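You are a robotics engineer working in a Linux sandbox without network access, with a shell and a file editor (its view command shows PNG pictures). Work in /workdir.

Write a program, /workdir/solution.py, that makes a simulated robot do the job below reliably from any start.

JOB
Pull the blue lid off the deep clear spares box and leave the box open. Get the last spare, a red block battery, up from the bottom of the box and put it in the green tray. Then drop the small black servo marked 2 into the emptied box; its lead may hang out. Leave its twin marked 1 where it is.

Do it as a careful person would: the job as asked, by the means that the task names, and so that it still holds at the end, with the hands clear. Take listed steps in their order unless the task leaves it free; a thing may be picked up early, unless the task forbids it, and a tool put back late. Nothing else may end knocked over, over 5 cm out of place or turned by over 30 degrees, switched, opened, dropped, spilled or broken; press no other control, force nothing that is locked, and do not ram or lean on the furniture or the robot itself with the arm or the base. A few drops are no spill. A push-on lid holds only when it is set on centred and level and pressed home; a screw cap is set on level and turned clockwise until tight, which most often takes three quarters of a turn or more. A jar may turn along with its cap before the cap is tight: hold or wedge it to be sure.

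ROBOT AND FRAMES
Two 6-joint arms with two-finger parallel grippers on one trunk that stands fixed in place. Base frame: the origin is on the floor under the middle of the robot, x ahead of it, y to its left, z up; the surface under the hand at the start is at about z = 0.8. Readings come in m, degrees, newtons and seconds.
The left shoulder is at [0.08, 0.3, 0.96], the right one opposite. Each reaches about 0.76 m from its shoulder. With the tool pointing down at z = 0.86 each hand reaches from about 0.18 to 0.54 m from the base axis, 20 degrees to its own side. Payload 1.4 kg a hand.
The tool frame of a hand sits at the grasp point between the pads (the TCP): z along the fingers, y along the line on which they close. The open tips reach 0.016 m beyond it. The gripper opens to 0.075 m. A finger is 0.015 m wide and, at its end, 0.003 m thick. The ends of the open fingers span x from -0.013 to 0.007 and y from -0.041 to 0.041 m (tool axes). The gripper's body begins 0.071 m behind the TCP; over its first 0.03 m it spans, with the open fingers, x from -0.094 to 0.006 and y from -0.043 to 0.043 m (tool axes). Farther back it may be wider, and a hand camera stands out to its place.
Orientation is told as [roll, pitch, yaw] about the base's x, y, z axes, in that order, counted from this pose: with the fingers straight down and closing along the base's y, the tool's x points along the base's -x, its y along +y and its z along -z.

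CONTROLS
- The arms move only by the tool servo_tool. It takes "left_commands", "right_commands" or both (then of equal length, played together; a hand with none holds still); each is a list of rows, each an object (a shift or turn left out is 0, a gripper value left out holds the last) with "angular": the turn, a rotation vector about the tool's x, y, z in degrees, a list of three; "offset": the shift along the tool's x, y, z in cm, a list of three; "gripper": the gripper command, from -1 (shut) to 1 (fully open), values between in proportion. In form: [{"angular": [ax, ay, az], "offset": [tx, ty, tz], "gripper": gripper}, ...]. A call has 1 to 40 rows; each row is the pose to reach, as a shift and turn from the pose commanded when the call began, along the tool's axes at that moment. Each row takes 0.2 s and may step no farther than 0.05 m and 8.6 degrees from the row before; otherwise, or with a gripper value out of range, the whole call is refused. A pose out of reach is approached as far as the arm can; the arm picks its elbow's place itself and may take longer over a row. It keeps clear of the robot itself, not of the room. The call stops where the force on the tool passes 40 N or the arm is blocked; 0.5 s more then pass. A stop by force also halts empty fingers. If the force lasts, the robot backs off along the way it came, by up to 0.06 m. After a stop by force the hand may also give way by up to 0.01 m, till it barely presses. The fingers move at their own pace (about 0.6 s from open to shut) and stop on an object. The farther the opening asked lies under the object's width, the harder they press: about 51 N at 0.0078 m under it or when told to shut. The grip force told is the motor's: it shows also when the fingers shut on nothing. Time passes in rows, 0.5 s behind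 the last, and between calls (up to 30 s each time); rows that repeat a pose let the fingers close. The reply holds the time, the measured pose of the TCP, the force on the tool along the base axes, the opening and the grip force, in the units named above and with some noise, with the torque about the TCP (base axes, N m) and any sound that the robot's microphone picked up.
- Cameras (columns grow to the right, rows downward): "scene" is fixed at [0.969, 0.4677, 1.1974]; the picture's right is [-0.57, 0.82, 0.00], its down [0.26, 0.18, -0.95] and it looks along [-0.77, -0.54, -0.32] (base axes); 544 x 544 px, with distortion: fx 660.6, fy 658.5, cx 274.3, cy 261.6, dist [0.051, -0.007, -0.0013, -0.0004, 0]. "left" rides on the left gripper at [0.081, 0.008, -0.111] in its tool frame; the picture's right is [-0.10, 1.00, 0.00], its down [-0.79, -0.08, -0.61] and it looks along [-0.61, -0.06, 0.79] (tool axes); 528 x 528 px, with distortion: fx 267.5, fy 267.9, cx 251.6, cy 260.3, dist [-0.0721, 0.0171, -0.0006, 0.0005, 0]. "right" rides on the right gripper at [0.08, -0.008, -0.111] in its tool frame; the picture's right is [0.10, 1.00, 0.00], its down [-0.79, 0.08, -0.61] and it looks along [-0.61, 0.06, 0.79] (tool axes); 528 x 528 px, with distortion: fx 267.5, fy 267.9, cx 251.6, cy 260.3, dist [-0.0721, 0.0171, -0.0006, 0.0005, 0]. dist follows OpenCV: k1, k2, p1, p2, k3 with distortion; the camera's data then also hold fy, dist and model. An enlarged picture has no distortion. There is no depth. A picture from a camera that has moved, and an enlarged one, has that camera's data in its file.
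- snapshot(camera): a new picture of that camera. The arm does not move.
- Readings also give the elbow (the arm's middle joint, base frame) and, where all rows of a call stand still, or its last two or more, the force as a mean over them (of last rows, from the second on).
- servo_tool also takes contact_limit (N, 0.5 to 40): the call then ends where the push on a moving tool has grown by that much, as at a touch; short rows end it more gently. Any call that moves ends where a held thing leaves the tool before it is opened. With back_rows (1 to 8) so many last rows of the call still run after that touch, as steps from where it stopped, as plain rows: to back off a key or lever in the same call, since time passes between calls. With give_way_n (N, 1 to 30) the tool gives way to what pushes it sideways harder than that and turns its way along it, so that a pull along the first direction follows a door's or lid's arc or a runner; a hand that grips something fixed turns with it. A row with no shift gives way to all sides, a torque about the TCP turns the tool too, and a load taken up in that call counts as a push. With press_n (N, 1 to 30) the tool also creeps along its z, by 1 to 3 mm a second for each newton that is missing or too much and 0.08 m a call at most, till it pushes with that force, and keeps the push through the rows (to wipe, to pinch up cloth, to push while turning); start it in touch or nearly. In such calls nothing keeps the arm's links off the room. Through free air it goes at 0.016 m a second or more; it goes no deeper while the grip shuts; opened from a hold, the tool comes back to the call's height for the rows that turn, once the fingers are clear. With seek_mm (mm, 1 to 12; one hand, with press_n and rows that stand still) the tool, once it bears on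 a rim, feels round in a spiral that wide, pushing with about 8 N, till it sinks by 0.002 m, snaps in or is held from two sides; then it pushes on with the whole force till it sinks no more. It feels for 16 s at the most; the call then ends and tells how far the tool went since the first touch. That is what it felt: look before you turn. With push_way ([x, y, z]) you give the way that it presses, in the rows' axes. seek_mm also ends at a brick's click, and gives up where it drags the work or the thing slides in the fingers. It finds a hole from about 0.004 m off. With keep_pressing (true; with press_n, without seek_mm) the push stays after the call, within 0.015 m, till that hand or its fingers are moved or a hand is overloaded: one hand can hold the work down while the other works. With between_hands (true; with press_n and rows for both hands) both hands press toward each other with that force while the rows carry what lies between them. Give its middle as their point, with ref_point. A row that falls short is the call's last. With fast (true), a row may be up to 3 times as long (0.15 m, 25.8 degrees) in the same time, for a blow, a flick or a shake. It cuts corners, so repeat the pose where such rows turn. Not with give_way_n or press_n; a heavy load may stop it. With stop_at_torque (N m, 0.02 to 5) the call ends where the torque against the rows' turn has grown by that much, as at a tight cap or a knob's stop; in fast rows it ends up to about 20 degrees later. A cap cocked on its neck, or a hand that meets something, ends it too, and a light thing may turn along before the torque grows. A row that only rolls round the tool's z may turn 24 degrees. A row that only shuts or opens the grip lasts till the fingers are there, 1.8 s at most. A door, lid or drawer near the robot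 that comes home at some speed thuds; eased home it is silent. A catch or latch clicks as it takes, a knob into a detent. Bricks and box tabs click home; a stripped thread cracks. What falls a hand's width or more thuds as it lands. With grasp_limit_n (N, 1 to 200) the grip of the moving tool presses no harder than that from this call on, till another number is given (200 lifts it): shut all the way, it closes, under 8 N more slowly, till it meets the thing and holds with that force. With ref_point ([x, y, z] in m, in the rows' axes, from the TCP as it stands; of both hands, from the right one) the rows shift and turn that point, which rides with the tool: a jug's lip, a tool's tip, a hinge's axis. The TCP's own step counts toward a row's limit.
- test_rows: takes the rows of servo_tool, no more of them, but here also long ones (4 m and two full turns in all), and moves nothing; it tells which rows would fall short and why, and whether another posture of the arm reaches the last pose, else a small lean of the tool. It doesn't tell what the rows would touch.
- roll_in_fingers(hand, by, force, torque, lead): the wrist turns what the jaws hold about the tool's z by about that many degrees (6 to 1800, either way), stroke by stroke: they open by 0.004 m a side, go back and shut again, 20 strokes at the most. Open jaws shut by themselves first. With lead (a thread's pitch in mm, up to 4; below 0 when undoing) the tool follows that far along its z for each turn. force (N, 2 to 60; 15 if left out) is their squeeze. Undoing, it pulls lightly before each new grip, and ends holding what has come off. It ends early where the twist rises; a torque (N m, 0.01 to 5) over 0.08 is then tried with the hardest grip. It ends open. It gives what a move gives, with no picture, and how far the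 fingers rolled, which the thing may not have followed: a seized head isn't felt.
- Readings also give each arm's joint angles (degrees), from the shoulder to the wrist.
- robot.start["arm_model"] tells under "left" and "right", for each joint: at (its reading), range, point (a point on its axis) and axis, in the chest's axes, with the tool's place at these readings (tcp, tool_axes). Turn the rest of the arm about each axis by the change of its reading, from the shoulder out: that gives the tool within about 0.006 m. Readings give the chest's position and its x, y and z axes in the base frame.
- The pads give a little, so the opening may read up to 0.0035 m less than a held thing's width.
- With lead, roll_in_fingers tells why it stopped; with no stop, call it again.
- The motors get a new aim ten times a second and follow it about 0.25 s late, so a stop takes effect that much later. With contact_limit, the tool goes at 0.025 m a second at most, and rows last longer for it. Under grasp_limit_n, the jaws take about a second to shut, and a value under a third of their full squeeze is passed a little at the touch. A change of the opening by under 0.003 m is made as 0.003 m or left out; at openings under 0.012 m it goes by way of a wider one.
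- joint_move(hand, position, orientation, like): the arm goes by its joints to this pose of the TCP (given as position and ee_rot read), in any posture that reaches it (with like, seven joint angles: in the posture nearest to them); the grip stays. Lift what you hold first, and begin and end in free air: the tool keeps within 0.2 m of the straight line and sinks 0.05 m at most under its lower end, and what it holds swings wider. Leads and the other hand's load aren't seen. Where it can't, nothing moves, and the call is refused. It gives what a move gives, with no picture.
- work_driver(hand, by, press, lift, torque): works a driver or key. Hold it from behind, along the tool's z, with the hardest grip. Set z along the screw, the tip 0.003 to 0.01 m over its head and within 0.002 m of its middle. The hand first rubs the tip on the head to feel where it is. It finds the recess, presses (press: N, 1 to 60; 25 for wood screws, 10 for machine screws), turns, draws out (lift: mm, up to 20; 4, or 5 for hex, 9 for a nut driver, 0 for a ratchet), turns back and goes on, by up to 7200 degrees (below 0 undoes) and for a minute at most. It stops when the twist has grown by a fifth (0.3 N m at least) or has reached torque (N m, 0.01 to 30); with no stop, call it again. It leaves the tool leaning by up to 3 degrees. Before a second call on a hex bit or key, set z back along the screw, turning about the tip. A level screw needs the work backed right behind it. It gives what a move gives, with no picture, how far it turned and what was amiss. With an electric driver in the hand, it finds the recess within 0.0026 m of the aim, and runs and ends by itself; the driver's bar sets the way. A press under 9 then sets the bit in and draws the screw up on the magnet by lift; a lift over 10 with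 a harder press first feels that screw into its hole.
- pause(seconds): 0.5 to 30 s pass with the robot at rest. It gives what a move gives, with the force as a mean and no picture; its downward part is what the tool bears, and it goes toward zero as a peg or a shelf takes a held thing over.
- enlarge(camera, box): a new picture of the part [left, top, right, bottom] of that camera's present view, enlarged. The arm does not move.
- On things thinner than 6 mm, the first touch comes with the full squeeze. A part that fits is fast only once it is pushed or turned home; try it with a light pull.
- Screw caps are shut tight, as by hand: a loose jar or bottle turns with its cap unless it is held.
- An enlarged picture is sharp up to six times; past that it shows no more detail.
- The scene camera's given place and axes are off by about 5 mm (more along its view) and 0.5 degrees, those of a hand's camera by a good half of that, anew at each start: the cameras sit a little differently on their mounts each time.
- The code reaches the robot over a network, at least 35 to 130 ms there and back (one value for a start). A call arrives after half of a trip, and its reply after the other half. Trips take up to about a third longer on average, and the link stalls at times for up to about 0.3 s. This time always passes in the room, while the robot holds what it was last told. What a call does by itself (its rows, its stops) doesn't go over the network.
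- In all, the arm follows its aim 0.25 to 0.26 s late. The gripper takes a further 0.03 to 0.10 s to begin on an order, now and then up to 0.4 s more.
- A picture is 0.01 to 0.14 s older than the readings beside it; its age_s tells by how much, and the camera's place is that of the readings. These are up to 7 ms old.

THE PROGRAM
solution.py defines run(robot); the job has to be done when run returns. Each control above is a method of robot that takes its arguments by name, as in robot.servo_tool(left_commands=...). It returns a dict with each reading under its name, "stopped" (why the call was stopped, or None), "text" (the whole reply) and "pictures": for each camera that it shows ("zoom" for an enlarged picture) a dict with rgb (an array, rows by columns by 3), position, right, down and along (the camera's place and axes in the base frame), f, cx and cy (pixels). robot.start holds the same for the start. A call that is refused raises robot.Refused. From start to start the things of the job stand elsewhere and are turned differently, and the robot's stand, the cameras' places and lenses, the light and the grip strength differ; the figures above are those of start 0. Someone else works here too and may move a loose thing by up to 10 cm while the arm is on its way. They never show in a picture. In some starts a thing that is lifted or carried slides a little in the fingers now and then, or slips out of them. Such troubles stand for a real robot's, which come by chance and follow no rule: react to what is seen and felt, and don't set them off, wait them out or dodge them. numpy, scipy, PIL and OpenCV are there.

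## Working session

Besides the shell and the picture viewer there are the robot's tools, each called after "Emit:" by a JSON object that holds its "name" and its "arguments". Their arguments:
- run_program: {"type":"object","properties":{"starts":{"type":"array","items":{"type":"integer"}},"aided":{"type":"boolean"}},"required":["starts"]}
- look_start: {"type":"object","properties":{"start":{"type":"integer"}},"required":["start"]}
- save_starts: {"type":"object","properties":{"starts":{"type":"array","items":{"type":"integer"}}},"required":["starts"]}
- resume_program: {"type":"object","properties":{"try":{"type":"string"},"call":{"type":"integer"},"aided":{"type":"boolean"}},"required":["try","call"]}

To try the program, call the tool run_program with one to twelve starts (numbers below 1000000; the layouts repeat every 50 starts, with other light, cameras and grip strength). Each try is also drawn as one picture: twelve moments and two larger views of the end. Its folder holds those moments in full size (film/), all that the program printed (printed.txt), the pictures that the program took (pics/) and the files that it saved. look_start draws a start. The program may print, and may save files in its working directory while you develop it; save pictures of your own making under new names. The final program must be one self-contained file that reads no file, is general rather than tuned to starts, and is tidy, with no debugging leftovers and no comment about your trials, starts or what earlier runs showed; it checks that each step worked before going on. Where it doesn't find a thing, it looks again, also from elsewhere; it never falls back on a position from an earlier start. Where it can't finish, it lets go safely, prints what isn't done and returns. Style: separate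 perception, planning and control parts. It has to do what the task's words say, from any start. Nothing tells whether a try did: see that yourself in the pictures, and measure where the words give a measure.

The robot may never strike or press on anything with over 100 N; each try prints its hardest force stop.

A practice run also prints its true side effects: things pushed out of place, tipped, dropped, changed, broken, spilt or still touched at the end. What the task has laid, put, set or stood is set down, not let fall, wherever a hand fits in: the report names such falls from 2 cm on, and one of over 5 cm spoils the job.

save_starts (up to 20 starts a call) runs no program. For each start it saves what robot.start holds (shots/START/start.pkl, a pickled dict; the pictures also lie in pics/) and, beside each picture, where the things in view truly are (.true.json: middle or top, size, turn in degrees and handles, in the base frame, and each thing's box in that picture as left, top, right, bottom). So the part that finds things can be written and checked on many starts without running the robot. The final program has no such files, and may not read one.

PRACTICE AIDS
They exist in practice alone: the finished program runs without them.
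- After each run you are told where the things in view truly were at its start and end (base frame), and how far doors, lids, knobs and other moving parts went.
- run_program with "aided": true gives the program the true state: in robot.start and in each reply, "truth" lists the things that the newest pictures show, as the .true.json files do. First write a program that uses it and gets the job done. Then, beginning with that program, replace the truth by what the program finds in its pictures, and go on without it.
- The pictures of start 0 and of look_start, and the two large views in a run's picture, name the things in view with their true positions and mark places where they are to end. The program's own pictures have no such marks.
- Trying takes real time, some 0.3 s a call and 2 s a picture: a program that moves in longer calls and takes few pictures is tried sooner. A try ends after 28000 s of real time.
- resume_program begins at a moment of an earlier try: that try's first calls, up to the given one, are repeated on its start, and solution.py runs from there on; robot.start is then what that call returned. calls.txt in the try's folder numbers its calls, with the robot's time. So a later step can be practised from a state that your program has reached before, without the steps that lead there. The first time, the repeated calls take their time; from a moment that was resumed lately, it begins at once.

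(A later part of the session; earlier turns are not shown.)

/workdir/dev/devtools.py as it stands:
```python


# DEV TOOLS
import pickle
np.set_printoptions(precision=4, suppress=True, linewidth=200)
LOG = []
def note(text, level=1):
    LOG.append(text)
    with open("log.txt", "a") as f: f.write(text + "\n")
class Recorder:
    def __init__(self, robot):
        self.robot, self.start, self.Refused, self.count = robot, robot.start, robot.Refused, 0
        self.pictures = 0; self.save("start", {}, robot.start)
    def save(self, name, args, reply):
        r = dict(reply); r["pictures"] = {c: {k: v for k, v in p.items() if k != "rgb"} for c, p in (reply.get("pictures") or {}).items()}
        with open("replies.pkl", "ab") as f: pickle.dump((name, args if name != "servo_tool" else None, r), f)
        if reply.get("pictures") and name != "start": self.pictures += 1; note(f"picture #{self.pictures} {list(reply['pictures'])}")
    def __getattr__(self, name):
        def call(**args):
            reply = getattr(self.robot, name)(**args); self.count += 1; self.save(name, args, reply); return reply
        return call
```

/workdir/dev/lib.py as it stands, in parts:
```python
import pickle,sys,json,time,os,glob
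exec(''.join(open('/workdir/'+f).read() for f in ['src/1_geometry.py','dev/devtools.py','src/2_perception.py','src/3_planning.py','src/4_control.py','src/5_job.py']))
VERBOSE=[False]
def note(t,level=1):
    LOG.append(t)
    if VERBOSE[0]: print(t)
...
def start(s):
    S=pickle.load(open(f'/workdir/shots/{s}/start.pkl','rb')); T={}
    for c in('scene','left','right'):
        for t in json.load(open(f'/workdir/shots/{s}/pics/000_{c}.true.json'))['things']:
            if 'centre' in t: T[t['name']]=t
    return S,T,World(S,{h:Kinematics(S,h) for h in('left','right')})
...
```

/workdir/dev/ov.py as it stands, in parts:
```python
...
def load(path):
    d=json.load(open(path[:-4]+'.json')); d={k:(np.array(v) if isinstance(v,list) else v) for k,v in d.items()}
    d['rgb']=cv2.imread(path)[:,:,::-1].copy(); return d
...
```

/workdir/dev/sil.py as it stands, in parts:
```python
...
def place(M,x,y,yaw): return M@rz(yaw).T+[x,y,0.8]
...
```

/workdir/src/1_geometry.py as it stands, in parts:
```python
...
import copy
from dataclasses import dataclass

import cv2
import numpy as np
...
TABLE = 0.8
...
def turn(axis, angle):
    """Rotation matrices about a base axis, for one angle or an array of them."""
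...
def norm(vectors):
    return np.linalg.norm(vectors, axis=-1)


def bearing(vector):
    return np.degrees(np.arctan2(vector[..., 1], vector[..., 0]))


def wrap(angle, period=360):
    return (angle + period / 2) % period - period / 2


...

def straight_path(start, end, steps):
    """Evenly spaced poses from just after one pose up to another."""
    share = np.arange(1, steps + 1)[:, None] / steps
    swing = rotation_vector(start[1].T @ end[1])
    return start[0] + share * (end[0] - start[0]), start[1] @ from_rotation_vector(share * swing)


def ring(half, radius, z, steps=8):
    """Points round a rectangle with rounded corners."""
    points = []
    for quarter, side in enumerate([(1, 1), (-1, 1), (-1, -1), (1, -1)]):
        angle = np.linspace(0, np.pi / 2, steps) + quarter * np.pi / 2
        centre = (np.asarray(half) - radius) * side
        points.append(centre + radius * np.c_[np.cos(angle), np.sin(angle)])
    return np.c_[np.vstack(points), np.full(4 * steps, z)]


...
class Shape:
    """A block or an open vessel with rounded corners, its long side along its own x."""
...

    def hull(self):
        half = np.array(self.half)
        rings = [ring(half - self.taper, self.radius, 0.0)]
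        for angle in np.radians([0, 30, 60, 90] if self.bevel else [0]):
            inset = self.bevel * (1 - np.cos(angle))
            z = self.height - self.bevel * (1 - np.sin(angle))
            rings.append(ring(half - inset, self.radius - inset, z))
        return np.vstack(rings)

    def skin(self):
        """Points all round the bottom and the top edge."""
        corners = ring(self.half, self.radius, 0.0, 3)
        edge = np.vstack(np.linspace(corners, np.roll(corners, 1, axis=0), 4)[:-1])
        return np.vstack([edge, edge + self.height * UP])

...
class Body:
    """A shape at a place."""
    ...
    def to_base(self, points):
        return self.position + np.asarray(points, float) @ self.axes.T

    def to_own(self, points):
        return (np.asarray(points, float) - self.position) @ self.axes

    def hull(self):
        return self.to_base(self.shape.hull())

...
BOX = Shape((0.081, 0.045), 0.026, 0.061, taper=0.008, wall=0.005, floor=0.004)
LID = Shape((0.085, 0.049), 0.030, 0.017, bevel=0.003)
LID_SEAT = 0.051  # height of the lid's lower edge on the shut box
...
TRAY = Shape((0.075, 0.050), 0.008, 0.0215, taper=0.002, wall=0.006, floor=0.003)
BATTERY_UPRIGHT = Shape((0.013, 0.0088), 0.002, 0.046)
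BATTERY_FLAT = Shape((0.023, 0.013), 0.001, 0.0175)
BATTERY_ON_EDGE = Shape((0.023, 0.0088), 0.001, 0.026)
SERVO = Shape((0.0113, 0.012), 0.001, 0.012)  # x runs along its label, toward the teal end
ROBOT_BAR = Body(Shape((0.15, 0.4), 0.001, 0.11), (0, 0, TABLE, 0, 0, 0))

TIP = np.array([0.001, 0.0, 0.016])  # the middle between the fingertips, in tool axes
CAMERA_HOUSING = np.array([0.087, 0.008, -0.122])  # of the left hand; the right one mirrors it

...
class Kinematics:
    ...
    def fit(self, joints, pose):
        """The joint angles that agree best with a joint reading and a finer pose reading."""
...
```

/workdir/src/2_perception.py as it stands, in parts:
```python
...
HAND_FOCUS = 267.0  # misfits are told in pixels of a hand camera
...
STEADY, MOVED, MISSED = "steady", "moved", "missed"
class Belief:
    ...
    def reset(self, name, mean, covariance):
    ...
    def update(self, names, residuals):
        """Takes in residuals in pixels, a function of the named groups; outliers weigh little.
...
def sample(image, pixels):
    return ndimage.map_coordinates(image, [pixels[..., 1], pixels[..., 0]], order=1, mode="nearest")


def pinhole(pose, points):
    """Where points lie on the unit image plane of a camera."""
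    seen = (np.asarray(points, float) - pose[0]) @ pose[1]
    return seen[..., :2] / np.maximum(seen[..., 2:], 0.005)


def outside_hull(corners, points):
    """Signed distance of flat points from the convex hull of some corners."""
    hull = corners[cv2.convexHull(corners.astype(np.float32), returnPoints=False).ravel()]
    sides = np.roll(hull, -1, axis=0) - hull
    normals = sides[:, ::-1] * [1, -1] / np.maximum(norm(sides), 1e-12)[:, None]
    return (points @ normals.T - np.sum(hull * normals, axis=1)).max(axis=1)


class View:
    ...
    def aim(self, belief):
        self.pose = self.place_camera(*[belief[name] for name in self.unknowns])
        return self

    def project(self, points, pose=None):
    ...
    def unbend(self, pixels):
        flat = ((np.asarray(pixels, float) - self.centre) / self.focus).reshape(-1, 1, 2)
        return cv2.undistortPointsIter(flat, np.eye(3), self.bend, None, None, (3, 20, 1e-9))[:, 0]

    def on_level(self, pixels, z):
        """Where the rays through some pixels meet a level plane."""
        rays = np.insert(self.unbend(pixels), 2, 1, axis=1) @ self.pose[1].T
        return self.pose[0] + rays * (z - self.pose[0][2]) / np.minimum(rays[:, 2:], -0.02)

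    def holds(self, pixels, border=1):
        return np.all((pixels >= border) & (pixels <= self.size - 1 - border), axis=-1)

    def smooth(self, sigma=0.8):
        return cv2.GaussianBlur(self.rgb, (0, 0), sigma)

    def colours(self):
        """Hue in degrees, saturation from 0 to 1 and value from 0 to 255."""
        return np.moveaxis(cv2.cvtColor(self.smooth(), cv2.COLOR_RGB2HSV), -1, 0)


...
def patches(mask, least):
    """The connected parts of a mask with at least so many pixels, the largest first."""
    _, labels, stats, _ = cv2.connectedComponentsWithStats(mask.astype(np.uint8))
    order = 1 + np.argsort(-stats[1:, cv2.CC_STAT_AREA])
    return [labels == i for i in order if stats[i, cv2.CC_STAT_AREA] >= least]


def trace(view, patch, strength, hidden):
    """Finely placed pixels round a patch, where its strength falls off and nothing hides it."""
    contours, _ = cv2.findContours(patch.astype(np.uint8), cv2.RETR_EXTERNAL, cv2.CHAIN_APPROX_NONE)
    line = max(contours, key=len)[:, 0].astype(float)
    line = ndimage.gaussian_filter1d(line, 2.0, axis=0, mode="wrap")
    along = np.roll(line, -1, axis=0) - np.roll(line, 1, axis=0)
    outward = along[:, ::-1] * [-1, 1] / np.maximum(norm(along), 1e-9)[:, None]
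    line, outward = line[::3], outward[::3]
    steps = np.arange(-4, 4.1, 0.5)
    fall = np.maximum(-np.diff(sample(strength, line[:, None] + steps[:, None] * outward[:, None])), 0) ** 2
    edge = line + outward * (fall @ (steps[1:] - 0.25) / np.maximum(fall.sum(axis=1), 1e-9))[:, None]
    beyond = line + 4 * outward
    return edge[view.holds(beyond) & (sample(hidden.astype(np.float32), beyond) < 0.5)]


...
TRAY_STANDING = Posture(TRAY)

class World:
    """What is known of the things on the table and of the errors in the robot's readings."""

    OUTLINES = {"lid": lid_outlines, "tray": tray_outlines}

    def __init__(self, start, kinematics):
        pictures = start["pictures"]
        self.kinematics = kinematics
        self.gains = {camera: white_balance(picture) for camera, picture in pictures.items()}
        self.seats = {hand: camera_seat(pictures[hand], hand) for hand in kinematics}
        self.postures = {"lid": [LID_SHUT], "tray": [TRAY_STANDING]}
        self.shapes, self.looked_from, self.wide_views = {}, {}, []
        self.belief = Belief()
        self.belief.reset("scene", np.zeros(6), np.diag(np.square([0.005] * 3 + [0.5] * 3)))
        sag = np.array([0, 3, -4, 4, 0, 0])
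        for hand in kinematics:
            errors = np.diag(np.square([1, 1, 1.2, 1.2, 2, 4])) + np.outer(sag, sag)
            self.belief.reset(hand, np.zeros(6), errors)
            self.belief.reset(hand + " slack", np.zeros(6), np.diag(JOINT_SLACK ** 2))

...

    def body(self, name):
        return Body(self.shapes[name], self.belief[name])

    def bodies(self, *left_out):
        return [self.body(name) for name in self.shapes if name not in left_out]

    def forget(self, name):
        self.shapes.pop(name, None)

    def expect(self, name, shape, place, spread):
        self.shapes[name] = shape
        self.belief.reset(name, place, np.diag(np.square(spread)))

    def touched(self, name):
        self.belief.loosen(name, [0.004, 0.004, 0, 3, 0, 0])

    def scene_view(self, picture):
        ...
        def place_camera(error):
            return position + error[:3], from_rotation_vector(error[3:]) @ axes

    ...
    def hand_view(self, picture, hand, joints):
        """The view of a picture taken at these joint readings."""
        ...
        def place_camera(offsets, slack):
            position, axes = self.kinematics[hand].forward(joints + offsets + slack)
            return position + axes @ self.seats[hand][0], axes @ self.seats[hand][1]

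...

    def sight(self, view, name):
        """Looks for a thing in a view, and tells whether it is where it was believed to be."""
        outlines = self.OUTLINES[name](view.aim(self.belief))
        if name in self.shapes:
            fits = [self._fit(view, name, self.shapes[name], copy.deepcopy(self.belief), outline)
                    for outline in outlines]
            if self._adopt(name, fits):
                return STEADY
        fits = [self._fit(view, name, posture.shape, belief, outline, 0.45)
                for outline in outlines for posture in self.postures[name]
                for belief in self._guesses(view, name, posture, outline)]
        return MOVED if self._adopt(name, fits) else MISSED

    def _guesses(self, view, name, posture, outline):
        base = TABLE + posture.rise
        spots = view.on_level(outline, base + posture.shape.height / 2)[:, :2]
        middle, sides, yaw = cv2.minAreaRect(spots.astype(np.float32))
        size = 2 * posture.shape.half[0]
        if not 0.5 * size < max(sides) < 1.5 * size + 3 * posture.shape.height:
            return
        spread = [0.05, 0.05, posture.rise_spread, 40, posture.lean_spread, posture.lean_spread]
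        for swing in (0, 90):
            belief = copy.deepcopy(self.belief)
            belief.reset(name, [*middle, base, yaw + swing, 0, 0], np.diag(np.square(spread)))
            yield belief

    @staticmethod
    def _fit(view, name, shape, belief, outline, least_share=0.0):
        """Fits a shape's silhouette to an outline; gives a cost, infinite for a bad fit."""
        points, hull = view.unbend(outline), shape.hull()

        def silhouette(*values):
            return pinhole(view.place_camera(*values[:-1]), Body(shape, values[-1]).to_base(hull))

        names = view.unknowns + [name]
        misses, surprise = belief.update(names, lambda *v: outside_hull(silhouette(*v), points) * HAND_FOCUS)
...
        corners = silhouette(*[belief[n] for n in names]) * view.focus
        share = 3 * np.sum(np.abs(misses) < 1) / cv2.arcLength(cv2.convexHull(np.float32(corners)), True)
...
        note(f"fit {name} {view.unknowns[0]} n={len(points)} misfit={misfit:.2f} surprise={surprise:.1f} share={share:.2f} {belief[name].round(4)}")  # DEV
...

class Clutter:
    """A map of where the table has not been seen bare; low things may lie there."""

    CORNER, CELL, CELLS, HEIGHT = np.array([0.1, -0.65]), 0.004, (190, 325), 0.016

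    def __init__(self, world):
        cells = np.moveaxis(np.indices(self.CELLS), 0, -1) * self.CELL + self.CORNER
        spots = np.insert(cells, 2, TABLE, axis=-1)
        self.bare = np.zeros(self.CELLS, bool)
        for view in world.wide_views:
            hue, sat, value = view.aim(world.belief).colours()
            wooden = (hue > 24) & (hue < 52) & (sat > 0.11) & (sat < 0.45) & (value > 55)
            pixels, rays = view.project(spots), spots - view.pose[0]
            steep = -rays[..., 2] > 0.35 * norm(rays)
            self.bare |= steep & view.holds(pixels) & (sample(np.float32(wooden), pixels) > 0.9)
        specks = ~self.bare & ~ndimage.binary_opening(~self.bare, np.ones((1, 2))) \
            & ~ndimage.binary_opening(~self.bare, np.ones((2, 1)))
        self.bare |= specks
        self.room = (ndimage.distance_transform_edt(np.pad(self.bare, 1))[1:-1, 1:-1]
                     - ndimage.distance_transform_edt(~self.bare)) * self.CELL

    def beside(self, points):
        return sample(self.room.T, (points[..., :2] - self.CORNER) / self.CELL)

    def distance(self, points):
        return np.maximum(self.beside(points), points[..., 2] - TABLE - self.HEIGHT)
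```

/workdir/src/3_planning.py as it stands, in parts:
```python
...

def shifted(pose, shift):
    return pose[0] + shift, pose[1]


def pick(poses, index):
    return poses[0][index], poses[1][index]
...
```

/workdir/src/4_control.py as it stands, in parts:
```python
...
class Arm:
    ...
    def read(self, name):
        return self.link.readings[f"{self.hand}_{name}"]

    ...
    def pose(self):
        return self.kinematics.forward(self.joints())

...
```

```bash
cd /workdir; python3 - <<'EOF'
s=open('src/1_geometry.py').read()
s=s.replace('''    def hull(self):
        return self.to_base(self.shape.hull())
''','''    def pose_to_base(self, pose):
        return self.to_base(pose[0]), self.axes @ pose[1]

    def pose_to_own(self, pose):
        return self.to_own(pose[0]), self.axes.T @ pose[1]
''')
s=s.replace('''def straight_path(start''','''def shifted(pose, shift):
    return pose[0] + shift, pose[1]


def straight_path(start''')
s=s.replace('''def ring(half, radius, z, steps=8):''','''def subdivided(corners, parts):
    """Points along a closed line, so many to each of its sides."""
    share = (np.arange(parts)[:, None] + 0.5) / parts
    sides = np.roll(corners, -1, axis=0) - corners
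    return (corners[:, None] + share * sides[:, None]).reshape(-1, corners.shape[1])


def ring(half, radius, z, steps=8):''')
s=s.replace('''        corners = ring(self.half, self.radius, 0.0, 3)
        edge = np.vstack(np.linspace(corners, np.roll(corners, 1, axis=0), 4)[:-1])
''','''        edge = subdivided(ring(self.half, self.radius, 0.0, 3), 3)
''')
s=s.replace('''TIP = np.array([0.001, 0.0, 0.016])  # the middle between the fingertips, in tool axes
''','''PAD = np.array([0.0, 0.0, 0.006])  # the middle between the ends of the pads, in tool axes
''')
open('src/1_geometry.py','w').write(s)

s=open('src/2_perception.py').read()
a=s.index('def trace(view'); b=s.index('class World:')
s=s[:a]+'''def steepest_fall(strength, pixels, outward):
    """Where an image falls off within one outward step either way of each pixel, and by how much."""
    steps = np.linspace(-1, 1, 17)
    profile = sample(strength, pixels[:, None] + steps[:, None] * outward[:, None])
    fall = np.maximum(-np.diff(profile), 0) ** 3
    shift = fall @ (steps[1:] + steps[:-1]) / 2 / np.maximum(fall.sum(axis=1), 1e-12)
    return pixels + shift[:, None] * outward, profile[:, :8].max(axis=1) - profile[:, -1]


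def outward_normals(line):
    """Unit normals of a closed flat line, away from its inside."""
    along = np.roll(line, -1, axis=0) - np.roll(line, 1, axis=0)
    normals = along[:, ::-1] * [1, -1] / np.maximum(norm(along), 1e-12)[:, None]
    return normals * np.sign(np.sum(normals * (line - line.mean(axis=0))))


def edge_near(view, body, line, reach, strength):
    """Like steepest_fall, for a level line in a body's frame and a reach in metres."""
    pixels = view.project(body.to_base(line))
    outside = line + reach * np.insert(outward_normals(line[:, :2]), 2, 0, axis=1)
    return steepest_fall(strength, pixels, view.project(body.to_base(outside)) - pixels)


@dataclass
class Outline:
    pixels: np.ndarray
    yaw: float = None  # which way the thing points, where its looks tell that


def colour_outlines(view, hues, saturation, channels, least, convex=False):
    """Outlines of the patches in a range of hues, but for where something black may hide them."""
    hue, sat, value = view.colours()
    mask = (np.abs(wrap(hue - np.mean(hues))) < np.ptp(hues) / 2) & (sat > saturation) & (value > 18)
    mask = cv2.morphologyEx(np.uint8(mask), cv2.MORPH_OPEN, np.ones((3, 3)))
    mask = cv2.morphologyEx(mask, cv2.MORPH_CLOSE, np.ones((7, 7))) if convex else mask
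    strength, hidden = view.rgb @ np.float32(channels), np.float32((value < 80) & (sat < 0.24))
    outlines = []
    for patch in patches(mask, least)[:3]:
        patch = np.uint8(patch)
        if convex:
            cv2.fillConvexPoly(patch, cv2.convexHull(cv2.findNonZero(patch)), 1)
        line = max(cv2.findContours(patch, cv2.RETR_EXTERNAL, cv2.CHAIN_APPROX_NONE)[0], key=len)[:, 0]
        line = ndimage.gaussian_filter1d(line.astype(float), 2.0, axis=0, mode="wrap")
        line, outward = line[::3], 4 * outward_normals(line)[::3]
        free = view.holds(line + outward) & (sample(hidden, line + outward) < 0.5)
        if free.sum() >= 15:
            outlines.append(Outline(steepest_fall(strength, line, outward)[0][free]))
    return outlines


def lid_outlines(view):
    return colour_outlines(view, (200, 240), 0.28, (-1, 0, 1), 1500)


def tray_outlines(view):
    return colour_outlines(view, (100, 176), 0.28, (-1, 1, 0), 1500)


def battery_outlines(view):
    return colour_outlines(view, (-16, 14), 0.36, (1, -1, 0), 200, convex=True)


BOX_RIM = ring(BOX.half, BOX.radius, BOX.height - 0.002)


def box_outlines(view):
    """The rim of the clear box, inside which the table looks paler than around it."""
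    red, green, blue = np.moveaxis(view.smooth(0.7) + 8, -1, 0)
    paleness = np.log(blue / red)
    plain = np.float32((paleness < 0.15) & (paleness > -0.7) & (green < 1.15 * red) & (green > 55))
    corner, cell = np.array([0.15, -0.55]), 0.002
    spots = np.insert(np.moveaxis(np.indices((300, 550)), 0, -1) * cell + corner, 2, TABLE + BOX_RIM[0, 2], axis=-1)
    pixels = view.project(spots)
    usable = ndimage.binary_erosion(view.holds(pixels) & (sample(plain, pixels) > 0.99), iterations=2)
    slope = np.stack(np.gradient(cv2.GaussianBlur(sample(paleness, pixels), (0, 0), 1.0)), axis=-1)
    slope = np.float32(slope / np.hypot(norm(slope), 0.012)[..., None] * usable[..., None])
    rim, reach, best = subdivided(ring(BOX.half, BOX.radius, BOX_RIM[0, 2], 2), 12), 48, (0.0, None)
    rim -= np.insert(outward_normals(rim[:, :2]), 2, 0, axis=1) * BOX.beside(rim)[:, None]
    for yaw in range(0, 180, 4):
        line = (rim @ turn("z", yaw).T)[:, :2]
        template = np.zeros((2 * reach + 1, 2 * reach + 1, 2), np.float32)
        np.add.at(template, tuple(np.round(line / cell + reach).astype(int).T), -outward_normals(line) / len(line))
        scores = cv2.matchTemplate(slope, template, cv2.TM_CCORR)
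        middle = (np.array(np.unravel_index(np.argmax(scores), scores.shape)) + reach) * cell + corner
        best = max(best, (scores.max(), [*middle, TABLE, yaw, 0, 0]), key=lambda entry: entry[0])
    note(f"box score {best[0]:.2f}")  # DEV
    if best[0] < 0.33:
        return []
    edge, fall = edge_near(view, Body(BOX, best[1]), rim, 0.005, paleness)
    sure = view.holds(edge, 4) & (fall > 0.04) & (sample(cv2.erode(plain, np.ones((7, 7))), edge) > 0.99)
    return [Outline(edge[sure], best[1][3])] if sure.sum() >= 15 else []


# A servo's label in the servo's frame; its first part is a white field with the number.
LABEL_HALF, LABEL_MIDDLE, NUMBER_FIELD = (0.0109, 0.0049), np.array([0.0003, 0.0015, SERVO.height]), 0.008
LABEL = ring(LABEL_HALF, 0.0, 0.0, 1) + LABEL_MIDDLE
NUMBER_STROKES = {  # in millimetres from the middle of the field
    1: [[(-2.0, 2.1), (0.25, 3.1), (0.25, -3.0)], [(-2.0, -3.1), (2.1, -3.1)]],
    2: [[(-1.9, 1.6), (-1.5, 2.6), (-0.1, 3.05), (1.3, 2.6), (1.7, 1.45), (1.2, 0.3), (-0.7, -1.3),
         (-2.0, -3.0), (2.2, -3.0)]],
}


def teal_patches(view):
    """Middle, sides and yaw of each patch on the table that may be the teal part of a label."""
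    hue, sat, value = view.colours()
    mask = cv2.morphologyEx(np.uint8((hue > 160) & (hue < 204) & (sat > 0.17) & (value > 35)),
                            cv2.MORPH_CLOSE, np.ones((3, 3)))
    found = []
    for patch in patches(mask, 8)[:20]:
        spots = view.on_level(np.argwhere(patch)[:, ::-1], TABLE + SERVO.height)
        middle, sides, yaw = cv2.minAreaRect(np.float32(1000 * spots[:, :2]))
        if 3 < min(sides) and 7 < max(sides) < 24 and middle[0] < 900:
            found.append((np.append(np.array(middle) / 1000, TABLE + SERVO.height), yaw))
    return found


def read_number(view, servo):
    """How well the field of a servo's label matches each number."""
    down, right = np.indices((53, 45)) - np.array([26, 22])[:, None, None]
    field = np.stack([right, -down, 0 * down], axis=-1) * 0.0002 + LABEL_MIDDLE
    field[..., 0] += NUMBER_FIELD / 2 - LABEL_HALF[0]
    image, scores = sample(view.rgb[..., 1], view.project(servo.to_base(field))), {}
    for number, strokes in NUMBER_STROKES.items():
        drawing = np.full((43, 33), 255, np.uint8)
        lines = [np.int32(np.round(np.array(stroke) * [5, -5] + [16, 21])) for stroke in strokes]
        cv2.polylines(drawing, lines, False, 0, 6)
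        template = cv2.GaussianBlur(np.float32(drawing), (0, 0), 1.5)
        scores[number] = float(cv2.matchTemplate(image, template, cv2.TM_CCOEFF_NORMED).max())
    return scores


def label_outlines(view, number):
    """The outline of the servo label that bears a number."""
    red, green, blue = np.moveaxis(view.smooth(1.0), -1, 0)
    line, outlines = subdivided(LABEL, 14), []
    for middle, yaw in teal_patches(view):
        servos = [Body(SERVO, [*middle - turn("z", way) @ (LABEL_MIDDLE + [NUMBER_FIELD / 2, 0, 0]), way, 0, 0])
                  for way in yaw + np.arange(0, 360, 90)]
        scores, servo = max([(read_number(view, servo), servo) for servo in servos],
                            key=lambda reading: max(reading[0].values()))
        note(f"label {middle} {scores}")  # DEV
        if scores[number] < max(0.6, scores[3 - number] + 0.15):
            continue
        white = line[:, :1] < LABEL[:, 0].min() + NUMBER_FIELD
        edge = np.where(white, edge_near(view, servo, line, 0.001, blue)[0],
                        edge_near(view, servo, line, 0.001, green + blue - 2 * red)[0])
        if view.holds(edge, 4).all():
            outlines.append(Outline(edge, servo.yaw))
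    return outlines


def dark_lumps(view, z):
    """Places, at a given height, of black things about as big as a servo."""
    _, sat, value = view.colours()
    lumps = []
    for patch in patches(cv2.morphologyEx(np.uint8((value < 85) & (sat < 0.4)), cv2.MORPH_CLOSE, np.ones((5, 5))), 60):
        spots = view.on_level(np.argwhere(patch)[:, ::-1], z)
        if all(0.01 < side < 0.06 for side in cv2.minAreaRect(np.float32(spots[:, :2]))[1]):
            lumps.append(spots.mean(axis=0))
    return lumps


class Posture:
    """A way in which a thing may rest, with the points whose outline shows in pictures."""

    def __init__(self, shape, rise=0.0, rise_spread=0.0003, lean_spread=0.1, marks=None):
        self.shape, self.base = shape, TABLE + rise
        self.marks = shape.hull() if marks is None else marks
        self.spread = np.array([0.05, 0.05, rise_spread, 40, lean_spread, lean_spread])


LID_SHUT = Posture(LID, LID_SEAT)
LID_LYING = Posture(LID)
LID_ASKEW = Posture(LID, 0.035, 0.025, 20.0)
BOX_STANDING = Posture(BOX, marks=BOX_RIM)
SERVO_LYING = Posture(SERVO, marks=LABEL)


'''+s[b:]
s=s.replace('''    OUTLINES = {"lid": lid_outlines, "tray": tray_outlines}
''','''    OUTLINES = {"lid": lid_outlines, "tray": tray_outlines, "box": box_outlines, "battery": battery_outlines,
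                "servo": partial(label_outlines, number=2), "twin": partial(label_outlines, number=1)}
''')
s=s.replace('''        self.postures = {"lid": [LID_SHUT], "tray": [TRAY_STANDING]}
        self.shapes, self.looked_from''','''        self.postures = {"lid": [LID_SHUT], "tray": [Posture(TRAY)], "box": [BOX_STANDING],
                         "battery": [Posture(shape, 0.003, 0.0015) for shape in BATTERY_SHAPES],
                         "servo": [SERVO_LYING], "twin": [SERVO_LYING]}
        self.known, self.looked_from''')
a=s.index('    def body(self, name)'); b=s.index('    def touched(self')
s=s[:a]+'''    def body(self, name):
        return Body(self.known[name].shape, self.belief[name])

    def bodies(self, *left_out):
        return [self.body(name) for name in self.known if name not in left_out]

    def forget(self, name):
        self.known.pop(name, None)

    def expect(self, name, posture, place):
        """Believes a thing to be about where it has been left."""
        self.known[name] = posture
        spread = np.minimum(posture.spread, [0.008, 0.008, 1, 5, 90, 90])
        self.belief.reset(name, [*place[:2], posture.base, place[3], 0, 0], np.diag(spread ** 2))

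'''+s[b:]
s=s.replace('[0.004, 0.004, 0, 3, 0, 0]','[0.006, 0.006, 0, 4, 0, 0]')
a=s.index('    def sight(self, view'); b=s.index('class Clutter')
s=s[:a]+'''    def sight(self, view, name):
        """Looks for a thing in a view, and tells whether it is where it was believed to be."""
        outlines = self.OUTLINES[name](view.aim(self.belief))
        if name in self.known:
            fits = [self._fit(view, name, self.known[name], copy.deepcopy(self.belief), outline, 0.2)
                    for outline in outlines]
            if self._adopt(name, fits):
                return STEADY
        fits = [self._fit(view, name, posture, belief, outline, 0.55)
                for outline in outlines for posture in self.postures[name]
                for belief in self._guesses(view, name, posture, outline)]
        return MOVED if self._adopt(name, fits) else MISSED

    def _guesses(self, view, name, posture, outline):
        """Beliefs that put a thing roughly where an outline is."""
        spots = view.on_level(outline.pixels, posture.base + posture.marks[:, 2].mean())
        middle, sides, yaw = cv2.minAreaRect(np.float32(spots[:, :2]))
        length, _, height = np.ptp(posture.marks, axis=0)
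        if 0.5 * length < max(sides) < 1.5 * length + 2.5 * height:
            for way in yaw + np.arange(0, 180, 45) if outline.yaw is None else [outline.yaw]:
                belief = copy.deepcopy(self.belief)
                belief.reset(name, [*middle, posture.base, way, 0, 0], np.diag(posture.spread ** 2))
                yield belief

    @staticmethod
    def _fit(view, name, posture, belief, outline, least_share):
        """Fits a thing to an outline; gives a cost, which is infinite for a bad fit."""
        points, names = view.unbend(outline.pixels), view.unknowns + [name]

        def silhouette(*values):
            return pinhole(view.place_camera(*values[:-1]), Body(posture.shape, values[-1]).to_base(posture.marks))

        misses, surprise = belief.update(names, lambda *at: outside_hull(silhouette(*at), points) * HAND_FOCUS)
        misfit = np.percentile(np.abs(misses), 60)
        middle = silhouette(*[belief[group] for group in names]).mean(axis=0)
        share = len(np.unique(bearing(points[np.abs(misses) < 1] - middle) // 22.5)) / 16
        good = misfit < 0.75 and surprise < 45 and share > least_share
        if good or least_share < 0.5: note(f"fit {name} {view.unknowns[0]} n={len(points)} misfit={misfit:.2f} surprise={surprise:.1f} share={share:.2f} h={posture.shape.height} {belief[name].round(4)}")  # DEV
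        doubt = 5 * (posture is LID_ASKEW)
        return (30 * misfit + surprise + doubt - 20 * share if good else np.inf), posture, belief

    def _adopt(self, name, fits):
        cost, posture, belief = min(fits, key=lambda fit: fit[0], default=(np.inf, None, None))
        if np.isfinite(cost):
            self.known[name], self.belief = posture, belief
        return np.isfinite(cost)


'''+s[b:]
open('src/2_perception.py','w').write(s)

s=open('src/1_geometry.py').read()
s=s.replace('from dataclasses import dataclass\n','from dataclasses import dataclass\nfrom functools import partial\n')
a=s.index('BATTERY_UPRIGHT'); b=s.index('SERVO = Shape')
s=s[:a]+'''BATTERY_SHAPES = [Shape((0.013, 0.0088), 0.002, 0.046),  # upright, flat and on edge
                  Shape((0.023, 0.013), 0.001, 0.0175), Shape((0.023, 0.0088), 0.001, 0.026)]
'''+s[b:]
open('src/1_geometry.py','w').write(s)
s=open('src/3_planning.py').read()
s=s.replace('''def shifted(pose, shift):
    return pose[0] + shift, pose[1]


''','')
open('src/3_planning.py','w').write(s)
EOF
cat > dev/t7.py <<'EOF'
exec(open('/workdir/dev/lib.py').read())
data,mean,cov,index,_,bare=pickle.load(open('runs/020_start8/data.pkl','rb'))
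S,T,W=start(8); W.belief.mean,W.belief.covariance,W.belief.index=mean,cov,index
VERBOSE[0]=True; ims=[]
for d in data[:4]:
    v=W.hand_view(d['pic'],d['hand'],d['q']); im=v.rgb.copy()
    for n in('box','battery'):
        t=time.time(); print(n,W.sight(v,n),round(time.time()-t,2))
for d in data[4:]:
    v=W.hand_view(d['pic'],d['hand'],d['q']); print([m.round(3) for m,_ in teal_patches(v)])
    v=W.hand_view(d['zooms'][0],d['hand'],d['q'])
    for n in('servo','twin'): print(n,W.sight(v,n))
EOF
python3 dev/t7.py
```

```text
box score 0.87
fit box right n=91 misfit=0.32 surprise=0.8 share=0.69 h=0.061 [ 0.4845 -0.1252  0.8    93.358   0.0137 -0.0129]
box moved 0.46
fit battery right n=53 misfit=0.59 surprise=2.6 share=0.88 h=0.046 [ 0.4867 -0.1537  0.802  89.2052  0.0003 -0.038 ]
fit battery right n=53 misfit=0.39 surprise=8.2 share=1.00 h=0.046 [ 0.4867 -0.1546  0.8    95.2707 -0.0193 -0.0597]
fit battery right n=53 misfit=0.38 surprise=7.8 share=1.00 h=0.046 [ 0.4883 -0.1552  0.7999 96.62   -0.013  -0.0457]
battery moved 0.16
box score 0.93
fit box right n=96 misfit=0.40 surprise=2.0 share=0.94 h=0.061 [ 0.4838 -0.1297  0.8001 93.5425  0.0058  0.0122]
box steady 0.45
fit battery right n=42 misfit=0.41 surprise=11.3 share=1.00 h=0.046 [ 0.4874 -0.1576  0.8017 95.8971  0.004  -0.0956]
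battery steady 0.02
box score 0.67
fit box left n=81 misfit=0.25 surprise=3.2 share=1.00 h=0.061 [ 0.4839 -0.1291  0.8    93.8825 -0.027   0.0127]
box steady 0.44
fit battery left n=40 misfit=0.86 surprise=7.4 share=0.81 h=0.046 [ 0.4871 -0.1563  0.8023 96.5672  0.0069 -0.108 ]
fit battery left n=40 misfit=0.48 surprise=2.2 share=0.88 h=0.046 [ 0.4882 -0.1587  0.8009 36.275   0.003  -0.0016]
fit battery left n=40 misfit=0.24 surprise=3.3 share=0.94 h=0.046 [ 0.4896 -0.1609  0.8005 96.7803  0.0064 -0.009 ]
fit battery left n=40 misfit=0.23 surprise=3.4 share=0.94 h=0.046 [ 0.4895 -0.1608  0.8006 96.992   0.0067 -0.0082]
battery moved 0.18
box score 0.85
fit box left n=95 misfit=0.42 surprise=8.9 share=0.88 h=0.061 [ 0.4843 -0.1286  0.8001 93.8903  0.0075  0.0003]
box steady 0.46
fit battery left n=30 misfit=1.23 surprise=7.0 share=0.62 h=0.046 [  0.4892  -0.1597   0.8017 100.5663   0.0119  -0.0232]
fit battery left n=18 misfit=83.46 surprise=0.1 share=0.00 h=0.046 [ 0.4898 -0.1604  0.8009 97.1135  0.0065 -0.008 ]
fit battery left n=30 misfit=0.53 surprise=1.3 share=0.81 h=0.046 [  0.4902  -0.1613   0.8024 105.7678   0.0012  -0.0075]
fit battery left n=30 misfit=0.53 surprise=0.1 share=0.81 h=0.046 [  0.4902  -0.1611   0.8026 106.3367   0.0009  -0.0039]
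fit battery left n=30 misfit=0.58 surprise=1.1 share=0.88 h=0.046 [  0.4906  -0.1599   0.8033 118.3678   0.0006  -0.0204]
battery moved 0.29
[array([0.739, 0.097, 0.812]), array([0.791, 0.099, 0.812])]
label [0.7412 0.0969 0.812 ] {1: 0.5444673299789429, 2: 0.9136414527893066}
label [0.793  0.0991 0.812 ] {1: 0.9523746967315674, 2: 0.6325086951255798}
fit servo left n=56 misfit=0.02 surprise=0.0 share=1.00 h=0.012 [  0.7377   0.0982   0.8    321.2855   0.0007  -0.0002]
servo moved
label [0.7421 0.0967 0.812 ] {1: 0.541170597076416, 2: 0.9077171087265015}
label [0.794  0.0988 0.812 ] {1: 0.9527884125709534, 2: 0.6330944895744324}
label [0.785  0.1057 0.812 ] {1: 0.41843274235725403, 2: 0.3316710889339447}
fit twin left n=56 misfit=0.04 surprise=0.0 share=1.00 h=0.012 [  0.7905   0.1002   0.8    320.7174   0.0019   0.0001]
twin moved
[array([0.743, 0.095, 0.812]), array([0.795, 0.097, 0.812])]
label [0.7445 0.0943 0.812 ] {1: 0.540037989616394, 2: 0.9136919975280762}
label [0.7975 0.0962 0.812 ] {1: 0.9471169114112854, 2: 0.6223212480545044}
label [0.7359 0.1011 0.812 ] {1: 0.4194018840789795, 2: 0.4465635418891907}
fit servo left n=56 misfit=0.05 surprise=0.4 share=1.00 h=0.012 [  0.739    0.0971   0.8    321.2472   0.0016  -0.0005]
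servo steady
label [0.7433 0.0956 0.812 ] {1: 0.5522688031196594, 2: 0.91258305311203}
label [0.7958 0.0976 0.812 ] {1: 0.9506097435951233, 2: 0.6182622909545898}
label [0.7347 0.1024 0.812 ] {1: 0.4206840991973877, 2: 0.4499431848526001}
fit twin left n=56 misfit=0.02 surprise=0.0 share=1.00 h=0.012 [  0.7915   0.0992   0.8    320.787    0.002    0.0006]
twin steady
```

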